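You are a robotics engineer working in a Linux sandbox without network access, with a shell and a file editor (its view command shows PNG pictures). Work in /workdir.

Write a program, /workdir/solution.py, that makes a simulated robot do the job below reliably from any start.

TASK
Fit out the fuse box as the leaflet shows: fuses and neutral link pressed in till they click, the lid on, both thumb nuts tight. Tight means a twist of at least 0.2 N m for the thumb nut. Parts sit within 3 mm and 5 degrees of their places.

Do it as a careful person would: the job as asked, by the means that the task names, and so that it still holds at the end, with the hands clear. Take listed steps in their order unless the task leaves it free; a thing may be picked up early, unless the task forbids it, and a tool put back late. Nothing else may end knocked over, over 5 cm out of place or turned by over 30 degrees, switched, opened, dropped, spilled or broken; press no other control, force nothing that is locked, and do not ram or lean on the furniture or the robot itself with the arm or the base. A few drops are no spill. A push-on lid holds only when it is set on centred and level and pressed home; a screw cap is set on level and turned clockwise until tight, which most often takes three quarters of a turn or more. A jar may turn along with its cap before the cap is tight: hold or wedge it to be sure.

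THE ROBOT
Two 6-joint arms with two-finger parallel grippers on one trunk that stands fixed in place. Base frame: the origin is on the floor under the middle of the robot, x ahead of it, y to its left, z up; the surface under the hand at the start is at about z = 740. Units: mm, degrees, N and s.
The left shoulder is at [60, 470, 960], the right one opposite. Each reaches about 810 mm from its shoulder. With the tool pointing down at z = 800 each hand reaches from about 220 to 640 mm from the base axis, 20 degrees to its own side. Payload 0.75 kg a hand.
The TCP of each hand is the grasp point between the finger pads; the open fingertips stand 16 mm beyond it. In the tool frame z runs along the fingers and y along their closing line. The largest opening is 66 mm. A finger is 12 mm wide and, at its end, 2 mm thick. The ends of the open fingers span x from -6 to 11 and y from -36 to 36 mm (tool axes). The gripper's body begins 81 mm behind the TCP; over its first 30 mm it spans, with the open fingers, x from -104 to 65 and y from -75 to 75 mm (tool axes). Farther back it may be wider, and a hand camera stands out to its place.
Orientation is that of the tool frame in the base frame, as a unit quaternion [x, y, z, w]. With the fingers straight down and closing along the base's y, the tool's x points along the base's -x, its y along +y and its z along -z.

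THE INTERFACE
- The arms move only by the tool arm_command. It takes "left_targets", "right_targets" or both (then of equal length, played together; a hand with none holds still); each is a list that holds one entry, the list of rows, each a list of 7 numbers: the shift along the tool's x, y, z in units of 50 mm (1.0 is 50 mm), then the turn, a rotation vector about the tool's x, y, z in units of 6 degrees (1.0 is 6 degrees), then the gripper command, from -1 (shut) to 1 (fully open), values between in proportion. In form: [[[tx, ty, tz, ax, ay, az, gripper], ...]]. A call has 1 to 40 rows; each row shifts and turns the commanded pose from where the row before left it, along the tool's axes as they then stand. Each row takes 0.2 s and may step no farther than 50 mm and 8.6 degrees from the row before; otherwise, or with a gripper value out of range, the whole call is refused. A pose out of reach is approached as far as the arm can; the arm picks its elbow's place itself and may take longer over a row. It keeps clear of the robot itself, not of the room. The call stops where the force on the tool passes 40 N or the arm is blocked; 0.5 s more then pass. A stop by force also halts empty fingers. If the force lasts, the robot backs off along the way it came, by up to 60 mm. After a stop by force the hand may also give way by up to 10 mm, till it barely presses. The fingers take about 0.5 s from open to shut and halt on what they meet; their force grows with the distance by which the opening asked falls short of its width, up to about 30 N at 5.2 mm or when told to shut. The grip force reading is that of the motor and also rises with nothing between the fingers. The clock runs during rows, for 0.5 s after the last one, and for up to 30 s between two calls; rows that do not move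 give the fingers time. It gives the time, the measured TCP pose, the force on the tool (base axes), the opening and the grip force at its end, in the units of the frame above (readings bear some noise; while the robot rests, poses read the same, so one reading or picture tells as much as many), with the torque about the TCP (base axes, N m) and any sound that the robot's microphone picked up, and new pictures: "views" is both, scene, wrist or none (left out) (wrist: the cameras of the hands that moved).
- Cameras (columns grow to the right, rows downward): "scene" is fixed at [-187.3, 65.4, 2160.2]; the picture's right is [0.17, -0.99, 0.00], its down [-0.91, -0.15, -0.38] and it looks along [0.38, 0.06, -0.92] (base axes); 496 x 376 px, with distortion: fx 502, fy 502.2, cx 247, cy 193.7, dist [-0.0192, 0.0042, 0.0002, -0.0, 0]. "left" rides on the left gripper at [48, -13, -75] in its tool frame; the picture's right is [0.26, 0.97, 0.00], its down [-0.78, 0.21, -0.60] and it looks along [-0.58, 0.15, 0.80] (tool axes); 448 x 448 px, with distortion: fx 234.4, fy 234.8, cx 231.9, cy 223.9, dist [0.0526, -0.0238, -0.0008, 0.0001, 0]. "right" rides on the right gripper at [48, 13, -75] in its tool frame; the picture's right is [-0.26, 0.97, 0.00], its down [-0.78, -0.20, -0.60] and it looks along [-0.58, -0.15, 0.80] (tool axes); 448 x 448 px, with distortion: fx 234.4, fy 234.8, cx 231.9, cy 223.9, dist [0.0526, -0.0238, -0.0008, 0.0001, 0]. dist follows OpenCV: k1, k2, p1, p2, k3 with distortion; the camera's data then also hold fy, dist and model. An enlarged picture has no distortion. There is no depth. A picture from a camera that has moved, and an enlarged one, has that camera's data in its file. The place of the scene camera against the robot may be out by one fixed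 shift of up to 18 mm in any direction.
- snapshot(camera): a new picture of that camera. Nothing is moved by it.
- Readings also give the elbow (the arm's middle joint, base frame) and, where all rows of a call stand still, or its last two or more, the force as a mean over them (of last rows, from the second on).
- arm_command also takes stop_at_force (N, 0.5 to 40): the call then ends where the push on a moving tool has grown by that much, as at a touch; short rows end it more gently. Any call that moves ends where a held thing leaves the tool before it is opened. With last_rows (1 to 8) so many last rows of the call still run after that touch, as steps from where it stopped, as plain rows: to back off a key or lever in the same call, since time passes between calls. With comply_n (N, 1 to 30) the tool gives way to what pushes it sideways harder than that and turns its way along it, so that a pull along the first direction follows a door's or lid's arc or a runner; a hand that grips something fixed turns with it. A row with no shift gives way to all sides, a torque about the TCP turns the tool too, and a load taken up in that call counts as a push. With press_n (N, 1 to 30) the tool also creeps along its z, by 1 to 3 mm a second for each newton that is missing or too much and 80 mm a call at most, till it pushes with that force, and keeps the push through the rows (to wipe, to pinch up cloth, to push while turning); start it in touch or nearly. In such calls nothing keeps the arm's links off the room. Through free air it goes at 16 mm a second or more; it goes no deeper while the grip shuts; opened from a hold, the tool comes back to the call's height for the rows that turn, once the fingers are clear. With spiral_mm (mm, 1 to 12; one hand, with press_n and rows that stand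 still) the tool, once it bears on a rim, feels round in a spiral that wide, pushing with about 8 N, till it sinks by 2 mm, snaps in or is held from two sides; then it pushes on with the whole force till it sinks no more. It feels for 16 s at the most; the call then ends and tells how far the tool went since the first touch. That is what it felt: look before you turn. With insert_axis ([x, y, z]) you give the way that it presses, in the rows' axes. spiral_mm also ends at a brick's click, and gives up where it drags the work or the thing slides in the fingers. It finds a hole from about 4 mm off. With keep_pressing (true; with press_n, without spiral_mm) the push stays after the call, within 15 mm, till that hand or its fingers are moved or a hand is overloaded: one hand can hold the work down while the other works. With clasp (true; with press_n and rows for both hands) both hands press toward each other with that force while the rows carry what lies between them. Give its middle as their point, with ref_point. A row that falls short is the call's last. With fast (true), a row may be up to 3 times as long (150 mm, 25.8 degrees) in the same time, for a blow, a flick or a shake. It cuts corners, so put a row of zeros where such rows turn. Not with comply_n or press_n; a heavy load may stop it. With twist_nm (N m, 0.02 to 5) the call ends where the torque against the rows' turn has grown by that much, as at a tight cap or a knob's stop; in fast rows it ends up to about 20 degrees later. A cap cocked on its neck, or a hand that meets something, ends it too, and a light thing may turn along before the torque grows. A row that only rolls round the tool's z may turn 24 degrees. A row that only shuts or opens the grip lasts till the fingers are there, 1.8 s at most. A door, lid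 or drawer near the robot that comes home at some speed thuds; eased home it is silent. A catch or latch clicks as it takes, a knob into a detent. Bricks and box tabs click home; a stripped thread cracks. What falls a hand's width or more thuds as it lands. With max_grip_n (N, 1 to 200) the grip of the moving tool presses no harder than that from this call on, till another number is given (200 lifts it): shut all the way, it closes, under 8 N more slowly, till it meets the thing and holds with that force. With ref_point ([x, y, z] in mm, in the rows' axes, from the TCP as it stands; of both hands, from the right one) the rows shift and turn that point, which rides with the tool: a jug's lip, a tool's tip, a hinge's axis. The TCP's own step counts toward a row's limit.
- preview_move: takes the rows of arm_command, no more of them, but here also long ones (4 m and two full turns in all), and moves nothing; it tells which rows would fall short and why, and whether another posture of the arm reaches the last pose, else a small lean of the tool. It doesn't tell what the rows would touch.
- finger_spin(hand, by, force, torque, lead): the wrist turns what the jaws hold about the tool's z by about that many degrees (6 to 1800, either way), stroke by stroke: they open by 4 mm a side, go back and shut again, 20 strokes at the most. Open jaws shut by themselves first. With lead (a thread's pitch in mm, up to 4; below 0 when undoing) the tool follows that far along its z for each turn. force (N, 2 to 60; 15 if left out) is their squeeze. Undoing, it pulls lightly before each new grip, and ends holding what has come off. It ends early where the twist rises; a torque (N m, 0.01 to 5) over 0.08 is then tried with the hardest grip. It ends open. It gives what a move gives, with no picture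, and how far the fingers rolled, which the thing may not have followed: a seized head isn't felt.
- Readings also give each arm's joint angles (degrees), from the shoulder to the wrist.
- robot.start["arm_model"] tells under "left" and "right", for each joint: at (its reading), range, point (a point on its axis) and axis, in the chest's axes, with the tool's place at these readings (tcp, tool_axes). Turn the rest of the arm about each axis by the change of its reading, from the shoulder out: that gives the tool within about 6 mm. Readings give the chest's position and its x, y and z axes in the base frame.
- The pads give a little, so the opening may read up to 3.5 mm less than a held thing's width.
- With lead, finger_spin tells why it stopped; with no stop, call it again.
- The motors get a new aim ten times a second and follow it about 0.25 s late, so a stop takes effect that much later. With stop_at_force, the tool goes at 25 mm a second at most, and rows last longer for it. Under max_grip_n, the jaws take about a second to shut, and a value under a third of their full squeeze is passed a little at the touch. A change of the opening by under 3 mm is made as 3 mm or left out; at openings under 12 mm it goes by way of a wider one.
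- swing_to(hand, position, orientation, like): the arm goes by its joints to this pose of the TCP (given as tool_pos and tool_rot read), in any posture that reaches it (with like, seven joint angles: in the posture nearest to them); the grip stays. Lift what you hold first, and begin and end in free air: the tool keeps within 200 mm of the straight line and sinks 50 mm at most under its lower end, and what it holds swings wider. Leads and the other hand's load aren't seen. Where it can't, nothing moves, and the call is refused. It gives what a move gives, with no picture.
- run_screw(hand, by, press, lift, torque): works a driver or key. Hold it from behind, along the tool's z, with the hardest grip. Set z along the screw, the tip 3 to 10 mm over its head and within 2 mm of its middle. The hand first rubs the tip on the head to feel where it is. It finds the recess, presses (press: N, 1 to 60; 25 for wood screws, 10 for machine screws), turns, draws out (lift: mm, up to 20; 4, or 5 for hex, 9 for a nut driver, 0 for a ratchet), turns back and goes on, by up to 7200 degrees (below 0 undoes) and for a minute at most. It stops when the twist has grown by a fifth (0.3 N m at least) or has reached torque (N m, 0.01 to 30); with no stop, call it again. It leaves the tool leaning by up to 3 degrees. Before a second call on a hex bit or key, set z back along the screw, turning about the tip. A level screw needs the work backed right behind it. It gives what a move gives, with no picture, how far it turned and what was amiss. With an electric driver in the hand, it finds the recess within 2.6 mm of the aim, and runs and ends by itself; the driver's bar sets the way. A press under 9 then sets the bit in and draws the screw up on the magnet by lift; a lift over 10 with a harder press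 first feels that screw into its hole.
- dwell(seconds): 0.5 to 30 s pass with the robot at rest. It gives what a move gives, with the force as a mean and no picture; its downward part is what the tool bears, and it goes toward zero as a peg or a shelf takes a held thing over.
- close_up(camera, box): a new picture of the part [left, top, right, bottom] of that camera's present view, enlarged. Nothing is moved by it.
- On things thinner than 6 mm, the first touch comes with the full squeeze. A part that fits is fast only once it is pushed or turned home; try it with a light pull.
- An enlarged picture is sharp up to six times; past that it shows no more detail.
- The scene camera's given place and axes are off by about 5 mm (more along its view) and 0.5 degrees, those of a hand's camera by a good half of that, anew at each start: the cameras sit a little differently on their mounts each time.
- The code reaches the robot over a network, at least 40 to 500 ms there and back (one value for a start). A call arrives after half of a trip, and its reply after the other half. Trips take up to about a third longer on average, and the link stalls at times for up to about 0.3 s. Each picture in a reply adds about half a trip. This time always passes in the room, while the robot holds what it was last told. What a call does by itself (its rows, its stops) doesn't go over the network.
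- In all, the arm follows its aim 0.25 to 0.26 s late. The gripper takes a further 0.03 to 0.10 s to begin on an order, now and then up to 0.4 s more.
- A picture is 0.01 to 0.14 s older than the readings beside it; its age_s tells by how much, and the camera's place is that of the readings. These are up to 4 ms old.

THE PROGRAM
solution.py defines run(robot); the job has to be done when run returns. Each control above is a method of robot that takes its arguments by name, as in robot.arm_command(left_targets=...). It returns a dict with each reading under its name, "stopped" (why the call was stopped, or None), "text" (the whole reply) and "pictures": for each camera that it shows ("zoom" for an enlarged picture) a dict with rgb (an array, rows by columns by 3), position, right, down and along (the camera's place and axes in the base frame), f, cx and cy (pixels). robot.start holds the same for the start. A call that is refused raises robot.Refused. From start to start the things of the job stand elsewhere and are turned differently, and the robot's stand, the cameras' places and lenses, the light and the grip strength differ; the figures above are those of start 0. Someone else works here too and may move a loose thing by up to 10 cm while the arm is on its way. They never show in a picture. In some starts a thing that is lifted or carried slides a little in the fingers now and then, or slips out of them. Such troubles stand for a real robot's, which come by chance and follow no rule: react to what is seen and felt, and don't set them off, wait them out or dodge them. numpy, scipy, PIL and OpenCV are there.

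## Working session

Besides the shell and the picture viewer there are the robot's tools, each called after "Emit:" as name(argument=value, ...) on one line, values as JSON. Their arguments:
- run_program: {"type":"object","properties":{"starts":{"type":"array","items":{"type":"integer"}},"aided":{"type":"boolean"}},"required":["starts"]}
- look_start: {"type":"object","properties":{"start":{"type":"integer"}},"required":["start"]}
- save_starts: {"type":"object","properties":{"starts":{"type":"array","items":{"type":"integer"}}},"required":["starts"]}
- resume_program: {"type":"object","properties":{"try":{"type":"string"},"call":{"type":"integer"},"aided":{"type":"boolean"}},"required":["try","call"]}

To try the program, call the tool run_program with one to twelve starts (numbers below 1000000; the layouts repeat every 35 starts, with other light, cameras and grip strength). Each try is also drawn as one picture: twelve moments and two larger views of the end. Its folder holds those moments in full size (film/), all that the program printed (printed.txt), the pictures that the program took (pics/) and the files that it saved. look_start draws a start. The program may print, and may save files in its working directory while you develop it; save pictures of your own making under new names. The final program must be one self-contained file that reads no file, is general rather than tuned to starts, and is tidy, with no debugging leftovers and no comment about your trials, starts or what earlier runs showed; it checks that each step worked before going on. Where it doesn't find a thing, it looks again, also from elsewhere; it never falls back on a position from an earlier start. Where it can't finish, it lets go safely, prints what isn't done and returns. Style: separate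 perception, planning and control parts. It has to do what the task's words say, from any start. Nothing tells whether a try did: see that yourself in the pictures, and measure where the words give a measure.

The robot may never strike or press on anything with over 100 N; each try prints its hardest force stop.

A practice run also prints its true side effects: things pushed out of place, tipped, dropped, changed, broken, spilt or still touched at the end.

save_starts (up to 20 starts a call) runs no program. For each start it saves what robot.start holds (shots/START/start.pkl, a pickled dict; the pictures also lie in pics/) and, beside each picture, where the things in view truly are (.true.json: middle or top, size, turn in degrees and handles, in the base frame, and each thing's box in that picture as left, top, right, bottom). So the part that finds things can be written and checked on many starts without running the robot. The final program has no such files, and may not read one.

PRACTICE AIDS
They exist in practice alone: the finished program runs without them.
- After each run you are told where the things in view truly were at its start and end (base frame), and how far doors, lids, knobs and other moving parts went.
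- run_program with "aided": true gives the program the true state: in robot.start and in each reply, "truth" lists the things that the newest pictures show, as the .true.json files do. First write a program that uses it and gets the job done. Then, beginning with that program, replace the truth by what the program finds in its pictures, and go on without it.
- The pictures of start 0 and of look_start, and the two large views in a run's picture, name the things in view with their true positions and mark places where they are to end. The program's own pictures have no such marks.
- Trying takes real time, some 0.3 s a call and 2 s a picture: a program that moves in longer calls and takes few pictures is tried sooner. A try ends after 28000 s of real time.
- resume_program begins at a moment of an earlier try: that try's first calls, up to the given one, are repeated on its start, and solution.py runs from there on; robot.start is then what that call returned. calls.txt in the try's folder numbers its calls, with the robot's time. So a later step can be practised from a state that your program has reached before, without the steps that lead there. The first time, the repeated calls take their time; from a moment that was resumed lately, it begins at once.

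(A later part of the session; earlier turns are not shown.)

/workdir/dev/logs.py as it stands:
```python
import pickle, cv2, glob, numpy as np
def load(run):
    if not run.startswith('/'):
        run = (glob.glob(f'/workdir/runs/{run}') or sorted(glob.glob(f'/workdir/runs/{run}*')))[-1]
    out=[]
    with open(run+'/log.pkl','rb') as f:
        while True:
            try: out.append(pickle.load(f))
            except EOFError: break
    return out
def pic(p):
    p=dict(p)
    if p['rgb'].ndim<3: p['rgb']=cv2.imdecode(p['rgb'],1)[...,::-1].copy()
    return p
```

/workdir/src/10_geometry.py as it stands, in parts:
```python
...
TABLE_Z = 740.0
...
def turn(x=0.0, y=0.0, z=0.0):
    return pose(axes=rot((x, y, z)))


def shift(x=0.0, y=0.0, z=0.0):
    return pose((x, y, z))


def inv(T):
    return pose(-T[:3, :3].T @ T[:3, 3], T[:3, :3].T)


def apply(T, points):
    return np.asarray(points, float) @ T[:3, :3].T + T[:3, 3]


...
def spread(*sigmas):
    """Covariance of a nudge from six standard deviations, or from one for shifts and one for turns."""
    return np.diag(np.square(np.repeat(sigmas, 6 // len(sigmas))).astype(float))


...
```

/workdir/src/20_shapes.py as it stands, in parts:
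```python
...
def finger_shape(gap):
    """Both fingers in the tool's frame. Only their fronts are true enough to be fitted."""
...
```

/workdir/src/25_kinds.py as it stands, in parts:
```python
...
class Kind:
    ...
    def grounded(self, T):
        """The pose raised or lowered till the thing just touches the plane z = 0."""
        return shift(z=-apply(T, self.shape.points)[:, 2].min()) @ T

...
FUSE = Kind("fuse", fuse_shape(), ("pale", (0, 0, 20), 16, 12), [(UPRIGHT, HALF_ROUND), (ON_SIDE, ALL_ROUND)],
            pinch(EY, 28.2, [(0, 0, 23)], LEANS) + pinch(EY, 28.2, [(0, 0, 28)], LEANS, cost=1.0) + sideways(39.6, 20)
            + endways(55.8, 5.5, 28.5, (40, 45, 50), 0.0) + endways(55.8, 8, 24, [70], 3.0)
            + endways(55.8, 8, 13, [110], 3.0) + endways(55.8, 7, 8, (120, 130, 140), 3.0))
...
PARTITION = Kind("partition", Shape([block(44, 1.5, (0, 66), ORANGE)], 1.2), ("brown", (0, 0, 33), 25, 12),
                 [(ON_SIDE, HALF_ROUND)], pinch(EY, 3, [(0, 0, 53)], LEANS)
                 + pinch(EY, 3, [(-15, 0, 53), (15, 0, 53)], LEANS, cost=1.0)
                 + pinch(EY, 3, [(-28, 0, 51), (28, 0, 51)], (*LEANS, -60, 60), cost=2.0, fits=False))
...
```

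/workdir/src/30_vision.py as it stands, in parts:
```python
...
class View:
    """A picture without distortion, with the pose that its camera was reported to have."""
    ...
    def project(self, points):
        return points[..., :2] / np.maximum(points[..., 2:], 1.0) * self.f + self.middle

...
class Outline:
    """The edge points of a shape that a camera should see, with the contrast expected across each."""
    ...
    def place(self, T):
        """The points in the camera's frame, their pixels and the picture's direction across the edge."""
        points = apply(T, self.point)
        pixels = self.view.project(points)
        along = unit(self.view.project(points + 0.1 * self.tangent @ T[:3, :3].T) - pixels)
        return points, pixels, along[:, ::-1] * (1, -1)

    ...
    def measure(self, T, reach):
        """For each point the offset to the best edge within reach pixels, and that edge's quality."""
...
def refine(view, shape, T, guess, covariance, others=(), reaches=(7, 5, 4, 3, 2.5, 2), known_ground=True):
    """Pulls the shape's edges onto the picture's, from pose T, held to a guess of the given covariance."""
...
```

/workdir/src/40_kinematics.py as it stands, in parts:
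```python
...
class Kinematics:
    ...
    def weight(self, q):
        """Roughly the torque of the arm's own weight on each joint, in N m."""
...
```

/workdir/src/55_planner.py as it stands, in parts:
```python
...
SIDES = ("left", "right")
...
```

View /workdir/tmp/a.png

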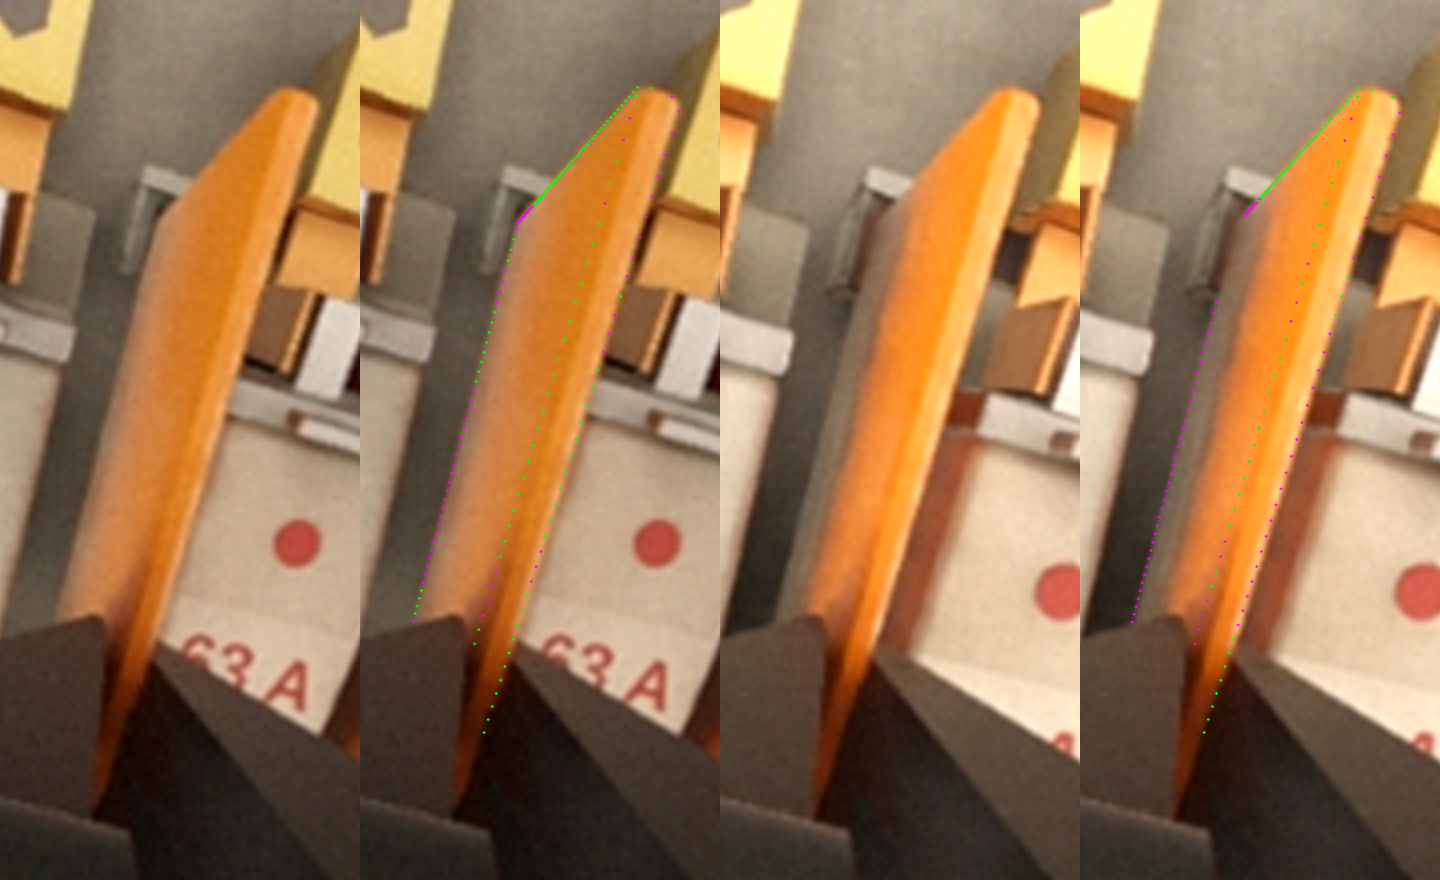

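```bash
cd /workdir/dev && sed -n '/^class Solid/,$p' ../src/10_geometry.py; cat > t15.py <<'E'
from core import *
kinds={k.name:k for k in globals().values() if isinstance(k,Kind)}
def cases(runs,word):
    for run in runs:
        L=load(run); done=set()
        for c,name,kw,r in L:
            if name!='note:match' or word not in kw['name'] or (c,kw['name']) in done: continue
            done.add((c,kw['name']))
            reps=[r for n,name,_,r in L if n==c and r and r.get('pictures')]
            if not reps or list(reps[0]['pictures'])[0] not in SIDES: continue
            side=list(reps[0]['pictures'])[0]
            v=View(pic(reps[0]['pictures'][side])); into=inv(kw['camera'])
            oth=[(finger_shape(g),into@T) for T,g in [kw['tools'][side]]]+[(kinds[k].shape,into@T) for k,T in kw['things'] if np.linalg.norm((into@T-kw['guess'])[:3,3])>0.01]
            yield dict(run=run,call=c,view=v,others=oth,kw=kw,truth=reps[0].get('truth',[]),gap=kw['tools'][side][1],side=side)
if __name__=='__main__':
  for cs in cases(['018_start0','018_start2','019_start6'],'partition'):
    if cs['gap']>4 or cs['call']>430: continue
    T=cs['kw']['fit']; sh=PARTITION.shape; o=Outline(cs['view'],sh,T,cs['others']); off,q=o.measure(T,3); e=sh.edge[o.index]
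    cam=inv(T)[:3,3]; _,px,ac=o.place(T); out=[]
    for k in np.unique(e):
        m=e==k
        if m.sum()<4: continue
        p=o.point[m].mean(0); near='n' if p[1]*cam[1]>0.1 else 'f' if abs(p[1])>0.1 else '-'
        nm=('top' if p[2]>65 else 'bot' if p[2]<1 else 'end')+near
        outw=np.sign(np.sum(ac[m]*(cs['view'].project(apply(T,o.point[m]))-cs['view'].project(apply(T,o.point[m]*(0.99,0,0.99)+(0,0,0.33)))),1))
        out.append(f"{nm} n{m.sum()} q{q[m].mean():.2f} o{np.median(off[m]*outw):+.1f}")
    print(cs['run'][-6:],cs['call'],'%.2f'%cs['kw']['support'],' | '.join(sorted(out)))
E
python3 t15.py
```

```text
class Solid:
    """A convex body of one colour. Its edges are rows of (start, end, normal, other normal)."""

    def __init__(self, points, colour, weight=1.0):
        points = np.asarray(points, float)
        hull = ConvexHull(points)
        self.colour, self.weight, self.clear = np.array(colour, float), weight, False
        self.points = points[hull.vertices]
        planes = hull.equations
        same = np.abs(planes[:, None] - planes[None]).max(axis=2) < 1e-4
        self.planes = planes[np.unique(same.argmax(axis=1))]
        self.edges = np.array([
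            [*points[np.intersect1d(hull.simplices[a], hull.simplices[b])], planes[a, :3], planes[b, :3]]
            for a, near in enumerate(hull.neighbors) for b in near if a < b and not same[a, b]])

    def distance(self, points):
        """At least how far points lie outside; below zero inside."""
        return (points @ self.planes[:, :3].T + self.planes[:, 3]).max(axis=-1)

    def skin(self, pitch):
        """The corners, and points about a pitch apart all over the surface."""
        points = [self.points]
        for a, b, c in self.points[ConvexHull(self.points).simplices]:
            count = int(3 * max(map(np.linalg.norm, (b - a, c - a, c - b))) / pitch) + 1
            u, v = np.array([(i, j) for i in range(count + 1) for j in range(count + 1 - i)]).T[..., None] / count
            points.append(a + u * (b - a) + v * (c - a))
        points = np.vstack(points)
        first = np.unique(np.round(points / pitch), axis=0, return_index=True)[1]
        return points[np.union1d(first, np.arange(len(self.points)))]


def block(x, y, z, colour, weight=1.0):
    """A cuboid; each extent is a pair of bounds or a half width."""
    bounds = [(-v, v) if np.isscalar(v) else v for v in (x, y, z)]
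    return Solid(list(itertools.product(*bounds)), colour, weight)


def prism(outline, z, colour, weight=1.0):
    return Solid([(x, y, h) for x, y in outline for h in z], colour, weight)


def ring(x, y, radius, sides=20, phase=0.0):
    a = np.arange(sides) * 2 * np.pi / sides + phase * RAD
    return np.c_[x + radius * np.cos(a), y + radius * np.sin(a)]


def lathe(x, y, profile, colour, weight=1.0, sides=20):
    """An upright round body from (height, radius) pairs."""
    return Solid([(*p, z) for z, radius in profile for p in ring(x, y, radius, sides)], colour, weight)


class Shape:
    """A rigid set of solids, with points sampled along their edges."""

    def __init__(self, solids, pitch=2.0):
        self.solids = solids
        self.points = np.vstack([s.points for s in solids])
        self.low, self.high = self.points.min(axis=0), self.points.max(axis=0)
        self.centre = (self.low + self.high) / 2
        self.radius = np.linalg.norm(self.high - self.low) / 2
        rows = []
        for solid in solids:
            for start, end, first, second in solid.edges if solid.weight else ():
                count = max(1, int(np.linalg.norm(end - start) / pitch))
                rows += [np.r_[start + (end - start) * (k + 0.5) / count, unit(end - start), first, second,
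                               solid.weight, k == 0] for k in range(count)]
        rows = np.reshape(rows, (-1, 14))
        self.sample, self.tangent, self.first, self.second = np.split(rows[:, :12], 4, axis=1)
        self.weight, self.edge = rows[:, 12], np.cumsum(rows[:, 13]).astype(int)
start0 85 0.68 botn n38 q0.49 o-0.1 | endn n55 q0.78 o-0.1 | topf n68 q0.81 o-0.1 | topn n33 q0.81 o-1.8
start0 87 0.69 botn n38 q0.42 o-0.0 | endn n55 q0.77 o-0.1 | topf n69 q0.86 o-0.1 | topn n33 q0.88 o-1.6
start0 89 0.67 botn n30 q0.37 o-0.1 | endn n45 q0.74 o-0.1 | topf n68 q0.85 o-0.2 | topn n33 q0.88 o-1.9
start0 94 0.67 botn n29 q0.37 o-0.1 | endn n39 q0.78 o+0.0 | topf n69 q0.82 o-0.1 | topn n33 q0.86 o-2.0
start2 43 0.60 botn n24 q0.38 o-0.0 | endn n55 q0.73 o-0.1 | topf n40 q0.67 o-0.1 | topn n36 q0.65 o-0.9
start2 45 0.57 botn n24 q0.43 o+0.1 | endn n55 q0.70 o-0.0 | topf n40 q0.69 o-0.1 | topn n36 q0.67 o-1.0
start2 47 0.59 botn n17 q0.36 o-0.1 | endn n45 q0.70 o-0.0 | topf n41 q0.67 o-0.2 | topn n36 q0.65 o-0.9
start2 52 0.67 endn n38 q0.72 o-0.1 | topf n41 q0.72 o-0.2 | topn n36 q0.69 o-0.8
start2 68 0.70 botn n73 q0.62 o-0.1 | endf n51 q0.89 o-0.1 | endn n25 q0.58 o+0.1 | endn n46 q0.99 o-0.0
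start2 83 0.55 botn n42 q0.25 o-0.1 | endn n55 q0.75 o+0.1 | topf n34 q0.73 o-0.5 | topn n34 q0.95 o+0.0
start2 85 0.54 botn n42 q0.30 o-0.0 | endn n55 q0.68 o+0.1 | topf n34 q0.67 o+0.0 | topn n34 q0.95 o+0.1
start2 88 0.54 botn n34 q0.31 o-0.0 | endn n44 q0.83 o+0.0 | topf n34 q0.51 o-0.1 | topn n34 q0.95 o-2.7
start2 94 0.68 endn n36 q0.85 o-0.0 | topf n34 q0.63 o-0.0 | topn n34 q0.96 o-2.6
start6 386 0.56 botn n36 q0.28 o-0.3 | endn n55 q0.76 o+0.0 | topf n40 q0.62 o+0.0 | topn n33 q0.83 o+0.3
start6 388 0.54 botn n36 q0.31 o-0.1 | endn n55 q0.76 o-0.0 | topf n40 q0.54 o+0.0 | topn n33 q0.81 o+0.2
start6 390 0.41 botn n29 q0.08 o-0.2 | endn n46 q0.71 o-0.1 | topf n40 q0.43 o-0.1 | topn n33 q0.94 o-0.7
start6 395 0.40 botn n29 q0.07 o-0.0 | endn n40 q0.73 o-0.2 | topf n40 q0.42 o+0.1 | topn n33 q0.95 o-3.1
start6 411 0.79 botn n73 q0.84 o-0.1 | endf n49 q0.71 o+0.0 | endn n34 q0.81 o+0.1 | endn n40 q0.96 o+0.2
start6 425 0.50 botn n44 q0.09 o+4.0 | endn n55 q0.71 o+0.0 | topf n37 q0.76 o-0.2 | topn n32 q0.93 o-0.1
start6 427 0.49 botn n44 q0.27 o-0.1 | endn n55 q0.66 o+0.1 | topf n38 q0.69 o-0.0 | topn n32 q0.89 o+0.1
start6 429 0.38 botn n37 q0.03 o+0.1 | endn n49 q0.65 o+0.0 | topf n38 q0.40 o-0.2 | topn n32 q0.87 o-0.4
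```

```bash
cd /workdir/dev && cat ../src/35_plan_view.py; cat > t16.py <<'E'
from t15 import *
FL=shift(z=20)@turn(x=180)@shift(z=-20)
for cs in cases(['018_start0','019_start3','019_start4','019_start6'],'fuse#'):
    kw=cs['kw']; cam=kw['camera']; T=cam@kw['fit']
    if cs['gap']<38 or kw['count']<250 or kw['support']<0.45 or apply(T,(0,0,20))[2]>772 or abs(cs['gap']-39.4)<1 or abs(cs['gap']-55.4)<1: continue
    v=cs['view']; v.hidden[:]=False; out=[]
    for A in (np.eye(4),FL):
        P=T@A; P=shift(z=TABLE_Z)@FUSE.grounded(P); P=inv(cam)@P
        f=refine(v,FUSE.shape,P,P,spread(2,2),cs['others'])
        o=Outline(v,FUSE.shape,f.pose,cs['others']); off,q=o.measure(f.pose,3); s=q*np.exp(-0.5*(off/1.5)**2)
        lug=o.point[:,2]>40.1; bl=np.abs(o.point[:,0])>28.2
        out.append((f.support,np.average(s[lug|bl],weights=o.weight[lug|bl]) if (lug|bl).any() else 0,s[lug].mean() if lug.any() else 0))
    print(cs['run'][-6:],cs['call'],'up' if T[2,2]>0.5 else 'side',np.array(out[0]),np.array(out[0])-out[1])
E
python3 t16.py
```

```text
# =====================================================================================
# Perception, second layer: finding things on the table by their colours and outlines.
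# =====================================================================================

AREA_LOW, AREA_HIGH = np.array([170.0, -520.0]), np.array([820.0, 800.0])
FAIR_MATCH, GOOD_MATCH = 0.3, 0.5


def top_view(views):
    """Joins pictures from one viewpoint, the best last, into one that looks straight down. Its pixels
    are millimetres on the table: columns run along -y and rows along -x."""
    eye = views[0].pose[:3, 3]
    rows, columns = (AREA_HIGH - AREA_LOW).astype(int)
    top = View(dict(rgb=np.zeros((rows, columns, 3), np.uint8), f=eye[2] - TABLE_Z, position=eye, right=-EY, down=-EX,
                    along=-EZ, cx=AREA_HIGH[1] - eye[1] + 0.5, cy=AREA_HIGH[0] - eye[0] + 0.5))
    rays = top.rays(np.dstack(np.meshgrid(np.arange(columns), np.arange(rows)))) @ top.pose[:3, :3].T
    picture = np.zeros((rows, columns, 3), np.float32)
    top.covered = np.zeros((rows, columns), bool)
    for view in views:
        local = rays @ view.pose[:3, :3]
        pixels = view.project(1000 * local)
        inside = view.shows(pixels, 1) & (local[..., 2] > 0)
        inside &= cv2.remap(view.hidden.astype(np.uint8), pixels.astype(np.float32), None, cv2.INTER_NEAREST) == 0
        warped = cv2.remap(view.rgb, pixels.astype(np.float32), None, cv2.INTER_CUBIC).astype(np.float32)
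        shared = inside & top.covered
        if shared.sum() > 1000:
            warped *= picture[shared].mean(axis=0) / warped[shared].mean(axis=0)
        picture[inside] = warped[inside]
        top.covered |= inside
    top.rgb = np.clip(picture, 0, 255).astype(np.uint8)
    return top


def colour_names(rgb):
    """The name of the colour of each pixel of a picture in which the table has its usual colour."""
    rgb = np.asarray(rgb, np.float32)
    hue, saturation, value = np.moveaxis(cv2.cvtColor(rgb.reshape(-1, 1, 3), cv2.COLOR_RGB2HSV).reshape(rgb.shape), -1, 0)
    cold = (hue > 175) & (hue < 260)
    strong = saturation > 0.27
    return np.select([value < np.interp(saturation, (0.15, 0.3, 0.5, 0.55), (82, 58, 50, 0)), cold & (saturation > 0.58), cold & (saturation > 0.19),
                      strong & ((hue < 11) | (hue > 330)), strong & (hue < 39), strong & (hue < 75), strong & (hue <= 175)],
                     ["black", "blue", "table", "red", "brown", "yellow", "green"], "pale")


def silhouette(view, bodies, margin=0):
    """Mask of the pixels that (shape, pose) pairs cover."""
    mask = np.zeros(view.size[::-1], np.uint8)
    for shape, T in bodies:
        for solid in shape.solids:
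            corners = apply(T, solid.points)
            if corners[:, 2].max() > 1:
                pixels = np.clip(view.project(corners), -2e4, 2e4).round().astype(np.int32)
                cv2.fillConvexPoly(mask, cv2.convexHull(pixels), 1)
    return cv2.dilate(mask, disc(margin)) > 0


def disc(radius):
    return cv2.getStructuringElement(cv2.MORPH_ELLIPSE, (2 * int(radius) + 1,) * 2)


class Finder:
    """Looks for things in a top view. Poses are given in the base frame, as that view has it."""

    def __init__(self, top):
        self.top, self.into = top, inv(top.pose)
        seen = top.rgb[top.covered].astype(float)
        blueness = seen[:, 2] / (seen[:, 0] + DARK_FLOOR)
        table = np.median(seen[(blueness >= np.median(blueness)) & (seen.sum(axis=1) > 120)], axis=0)
        self.names = np.where(top.covered, colour_names(top.blurred(1.0) * (TABLE_COLOUR / table)), "")
        bare = cv2.morphologyEx((self.names == "table").astype(np.uint8), cv2.MORPH_OPEN, disc(8))
        self.table = np.zeros_like(bare)
        if bare.any():
            cv2.fillConvexPoly(self.table, cv2.convexHull(cv2.findNonZero(bare)), 1)

    def patches(self, kind, known, count):
        """Middles of the strongest patches of a kind's colour that the known bodies don't account for."""
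        mask = (self.names == kind.colour) & (self.table > 0) & ~silhouette(self.top, known, 2)
        small = cv2.resize(mask.astype(np.float32), None, fx=0.25, fy=0.25, interpolation=cv2.INTER_AREA)
        sigma = kind.mark_radius / 4
        strength = cv2.GaussianBlur(small, (0, 0), sigma) - cv2.GaussianBlur(small, (0, 0), 2.5 * sigma)
        peaks = np.argwhere((strength == cv2.dilate(strength, disc(sigma + 1))) & (strength > 0.1 * strength.max())
                            & (strength > 0.003))
        return 4.0 * peaks[np.argsort(-strength[tuple(peaks.T)])[:count], ::-1] + 1.5

    def fill(self, kind, T, known):
        """How far the pixels that the thing should cover have the colours that it should show."""
        rows, columns = np.nonzero(silhouette(self.top, [(kind.shape, T)])[::2, ::2] & self.top.covered[::2, ::2])
        colours, owner = cast(self.top, [(kind.shape, T), *known], 2.0 * np.c_[columns, rows])[2:4]
        if np.sum(owner == 0) < 20:
            return 0.0
        due, seen = colour_names(colours[owner == 0]), self.names[2 * rows, 2 * columns][owner == 0]
        return (np.mean(seen == due) + np.sum((seen == due) & (due == kind.colour)) / max(1, np.sum(due == kind.colour))) / 2

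    def identify(self, kind, pixel, known):
        """The score, from 0 to 1, and the pose of the best match for a thing whose mark is near a pixel."""
        ray = self.top.pose[:3, :3] @ self.top.rays(pixel)
        eye = self.top.pose[:3, 3]
        grain = 2.0 if kind.slack < 20 else 4.0
        steps = np.arange(-kind.slack, kind.slack + 1, grain)
        moves = np.array(list(itertools.product(steps, steps)))
        trials = []
        for rest, headings in kind.rests:
            for yaw in headings:
                T = shift(z=TABLE_Z) @ turn(z=yaw) @ rest
                mark = apply(T, kind.mark)
                T = self.into @ pose(eye + ray * (mark[2] - eye[2]) / ray[2] - mark) @ T
                outline = Outline(self.top, kind.shape, T, limit=140)
                if len(outline) >= 8:
                    votes = outline.vote(T, moves[:, None], grain)
                    trials.append((votes.max(), shift(*moves[votes.argmax()]) @ T))
        best = (0.0, None)
        for _, T in sorted(trials, key=lambda trial: -trial[0])[:4]:
            fit = search(self.top, kind.shape, T, spread(grain, grain, 1, 0.3, 0.3, 4), known, keep=1)
            best = max(best, (fit.support * self.fill(kind, fit.pose, known), fit.pose), key=lambda pair: pair[0])
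        return best

    def find(self, kinds, bodies):
        """Looks for one thing for each entry of kinds, all of one colour, among known (shape, pose) bodies.
        Gives a pose or None for each."""
        known = [(shape, self.into @ T) for shape, T in bodies]
        matches, taken = [], np.zeros(self.names.shape, bool)
        for pixel in self.patches(kinds[0], known, len(kinds) + 4):
            if taken[int(pixel[1]), int(pixel[0])]:
                continue
            match = {kind: self.identify(kind, pixel, known) for kind in dict.fromkeys(kinds)}
            best = max(match, key=lambda kind: match[kind][0])
            if match[best][0] > FAIR_MATCH:
                matches.append(match)
                taken |= silhouette(self.top, [(best.shape, match[best][1])], 3)
            if sum(max(score for score, _ in m.values()) > GOOD_MATCH for m in matches) >= len(kinds):
                break
        poses = [None] * len(kinds)
        scores = np.reshape([[match[kind][0] for kind in kinds] for match in matches], (-1, len(kinds)))
        for row, column in zip(*linear_sum_assignment(scores, maximize=True)):
            if scores[row, column] > FAIR_MATCH:
                poses[column] = self.top.pose @ matches[row][kinds[column]][1]
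        return poses
start0 14 side [0.72 0.67 0.43] [0.12 0.49 0.37]
start0 14 side [0.64 0.51 0.4 ] [0.08 0.26 0.28]
start0 14 side [0.64 0.58 0.4 ] [0.13 0.5  0.33]
start0 21 side [0.48 0.59 0.6 ] [0.14 0.42 0.55]
start0 21 side [0.7  0.46 0.4 ] [0.05 0.28 0.32]
start0 32 side [0.66 0.56 0.49] [0.05 0.34 0.24]
start0 32 side [0.51 0.58 0.4 ] [0.06 0.45 0.32]
start0 34 side [0.73 0.51 0.44] [0.06 0.36 0.32]
start0 34 side [0.48 0.65 0.54] [0.1  0.49 0.46]
start0 51 up [0.74 0.55 0.53] [0.25 0.12 0.36]
start0 53 up [0.7  0.56 0.51] [0.26 0.16 0.42]
start3 15 side [0.62 0.58 0.55] [0.11 0.36 0.36]
start3 15 side [0.68 0.58 0.48] [0.1  0.41 0.28]
start3 15 side [0.7  0.54 0.46] [0.1  0.34 0.32]
start3 22 side [0.66 0.55 0.37] [0.07 0.25 0.17]
start3 104 side [0.73 0.59 0.57] [0.03 0.33 0.57]
start3 106 side [0.65 0.51 0.55] [0.03 0.33 0.55]
start3 119 up [0.72 0.73 0.53] [0.24 0.26 0.53]
start3 121 up [0.73 0.72 0.51] [0.21 0.26 0.51]
start3 153 side [0.7  0.72 0.6 ] [0.13 0.58 0.52]
start3 155 side [0.69 0.61 0.64] [0.12 0.56 0.6 ]
start3 169 side [0.68 0.51 0.53] [0.05 0.34 0.41]
start3 176 side [0.63 0.14 0.05] [-0.16 -0.58 -0.56]
start3 178 side [0.66 0.14 0.04] [-0.12 -0.53 -0.61]
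start3 193 side [0.61 0.33 0.26] [-0.03 -0.12  0.26]
start3 195 side [0.63 0.31 0.34] [ 0.   -0.05  0.34]
start3 212 up [0.67 0.47 0.32] [-0.07  0.01  0.32]
start3 214 up [0.71 0.44 0.21] [-0.04 -0.03  0.21]
start4 15 side [0.7  0.66 0.27] [0.1  0.46 0.16]
start4 119 side [0.62 0.46 0.6 ] [0.02 0.27 0.6 ]
start4 121 side [0.61 0.46 0.59] [0.02 0.3  0.59]
start4 135 up [0.72 0.62 0.5 ] [ 0.25  0.14 -0.08]
start4 135 side [0.75 0.57 0.23] [ 0.09  0.35 -0.  ]
start4 137 up [0.7  0.54 0.51] [0.23 0.12 0.51]
start4 137 side [0.74 0.59 0.  ] [ 0.07  0.36 -0.25]
start4 177 side [0.67 0.72 0.53] [0.15 0.57 0.49]
start4 179 side [0.67 0.72 0.48] [0.13 0.53 0.46]
start4 192 side [0.66 0.51 0.65] [0.02 0.25 0.65]
start4 194 side [0.65 0.4  0.63] [0.01 0.24 0.63]
start4 209 up [0.7  0.65 0.51] [0.05 0.18 0.51]
start4 211 up [0.69 0.62 0.46] [0.28 0.25 0.46]
start4 234 side [0.78 0.76 0.61] [0.17 0.63 0.54]
start4 236 side [0.79 0.76 0.66] [0.15 0.64 0.63]
start4 250 side [0.64 0.53 0.5 ] [0.06 0.38 0.4 ]
start4 252 side [0.72 0.53 0.47] [0.06 0.41 0.4 ]
start4 267 up [0.71 0.65 0.52] [0.06 0.17 0.52]
start4 269 up [0.72 0.65 0.48] [0.26 0.27 0.48]
start6 14 side [0.68 0.55 0.39] [0.09 0.4  0.31]
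start6 14 side [0.64 0.74 0.72] [0.08 0.43 0.44]
start6 14 side [0.61 0.52 0.44] [0.06 0.38 0.35]
start6 22 side [0.65 0.54 0.62] [0.05 0.4  0.56]
start6 124 side [0.62 0.52 0.53] [0.06 0.37 0.47]
start6 126 side [0.66 0.54 0.57] [0.06 0.42 0.49]
start6 140 up [0.77 0.71 0.53] [0.08 0.17 0.53]
start6 142 up [0.76 0.64 0.57] [0.25 0.44 0.57]
start6 164 side [0.65 0.62 0.53] [0.06 0.35 0.35]
start6 166 side [0.62 0.6  0.  ] [ 0.05  0.34 -0.15]
start6 179 side [0.67 0.49 0.52] [0.05 0.34 0.41]
start6 181 side [0.72 0.51 0.55] [0.06 0.36 0.48]
start6 199 side [0.67 0.49 0.53] [0.04 0.34 0.41]
start6 201 side [0.72 0.5  0.54] [0.06 0.39 0.47]
start6 216 up [0.67 0.61 0.49] [0.23 0.25 0.49]
start6 218 up [0.67 0.59 0.49] [0.27 0.23 0.49]
start6 243 side [0.68 0.51 0.89] [0.05 0.36 0.89]
start6 245 side [0.67 0.53 0.56] [0.03 0.25 0.56]
start6 261 up [0.71 0.71 0.51] [0.23 0.3  0.51]
start6 263 up [0.69 0.61 0.54] [0.16 0.25 0.54]
start6 283 side [0.72 0.74 0.58] [0.15 0.61 0.54]
start6 285 side [0.7  0.7  0.56] [0.13 0.56 0.52]
start6 298 side [0.71 0.52 0.56] [0.05 0.36 0.48]
start6 300 side [0.73 0.55 0.62] [0.06 0.42 0.56]
start6 314 up [0.7  0.61 0.47] [0.24 0.26 0.47]
start6 316 up [0.7  0.66 0.48] [0.28 0.28 0.48]
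```

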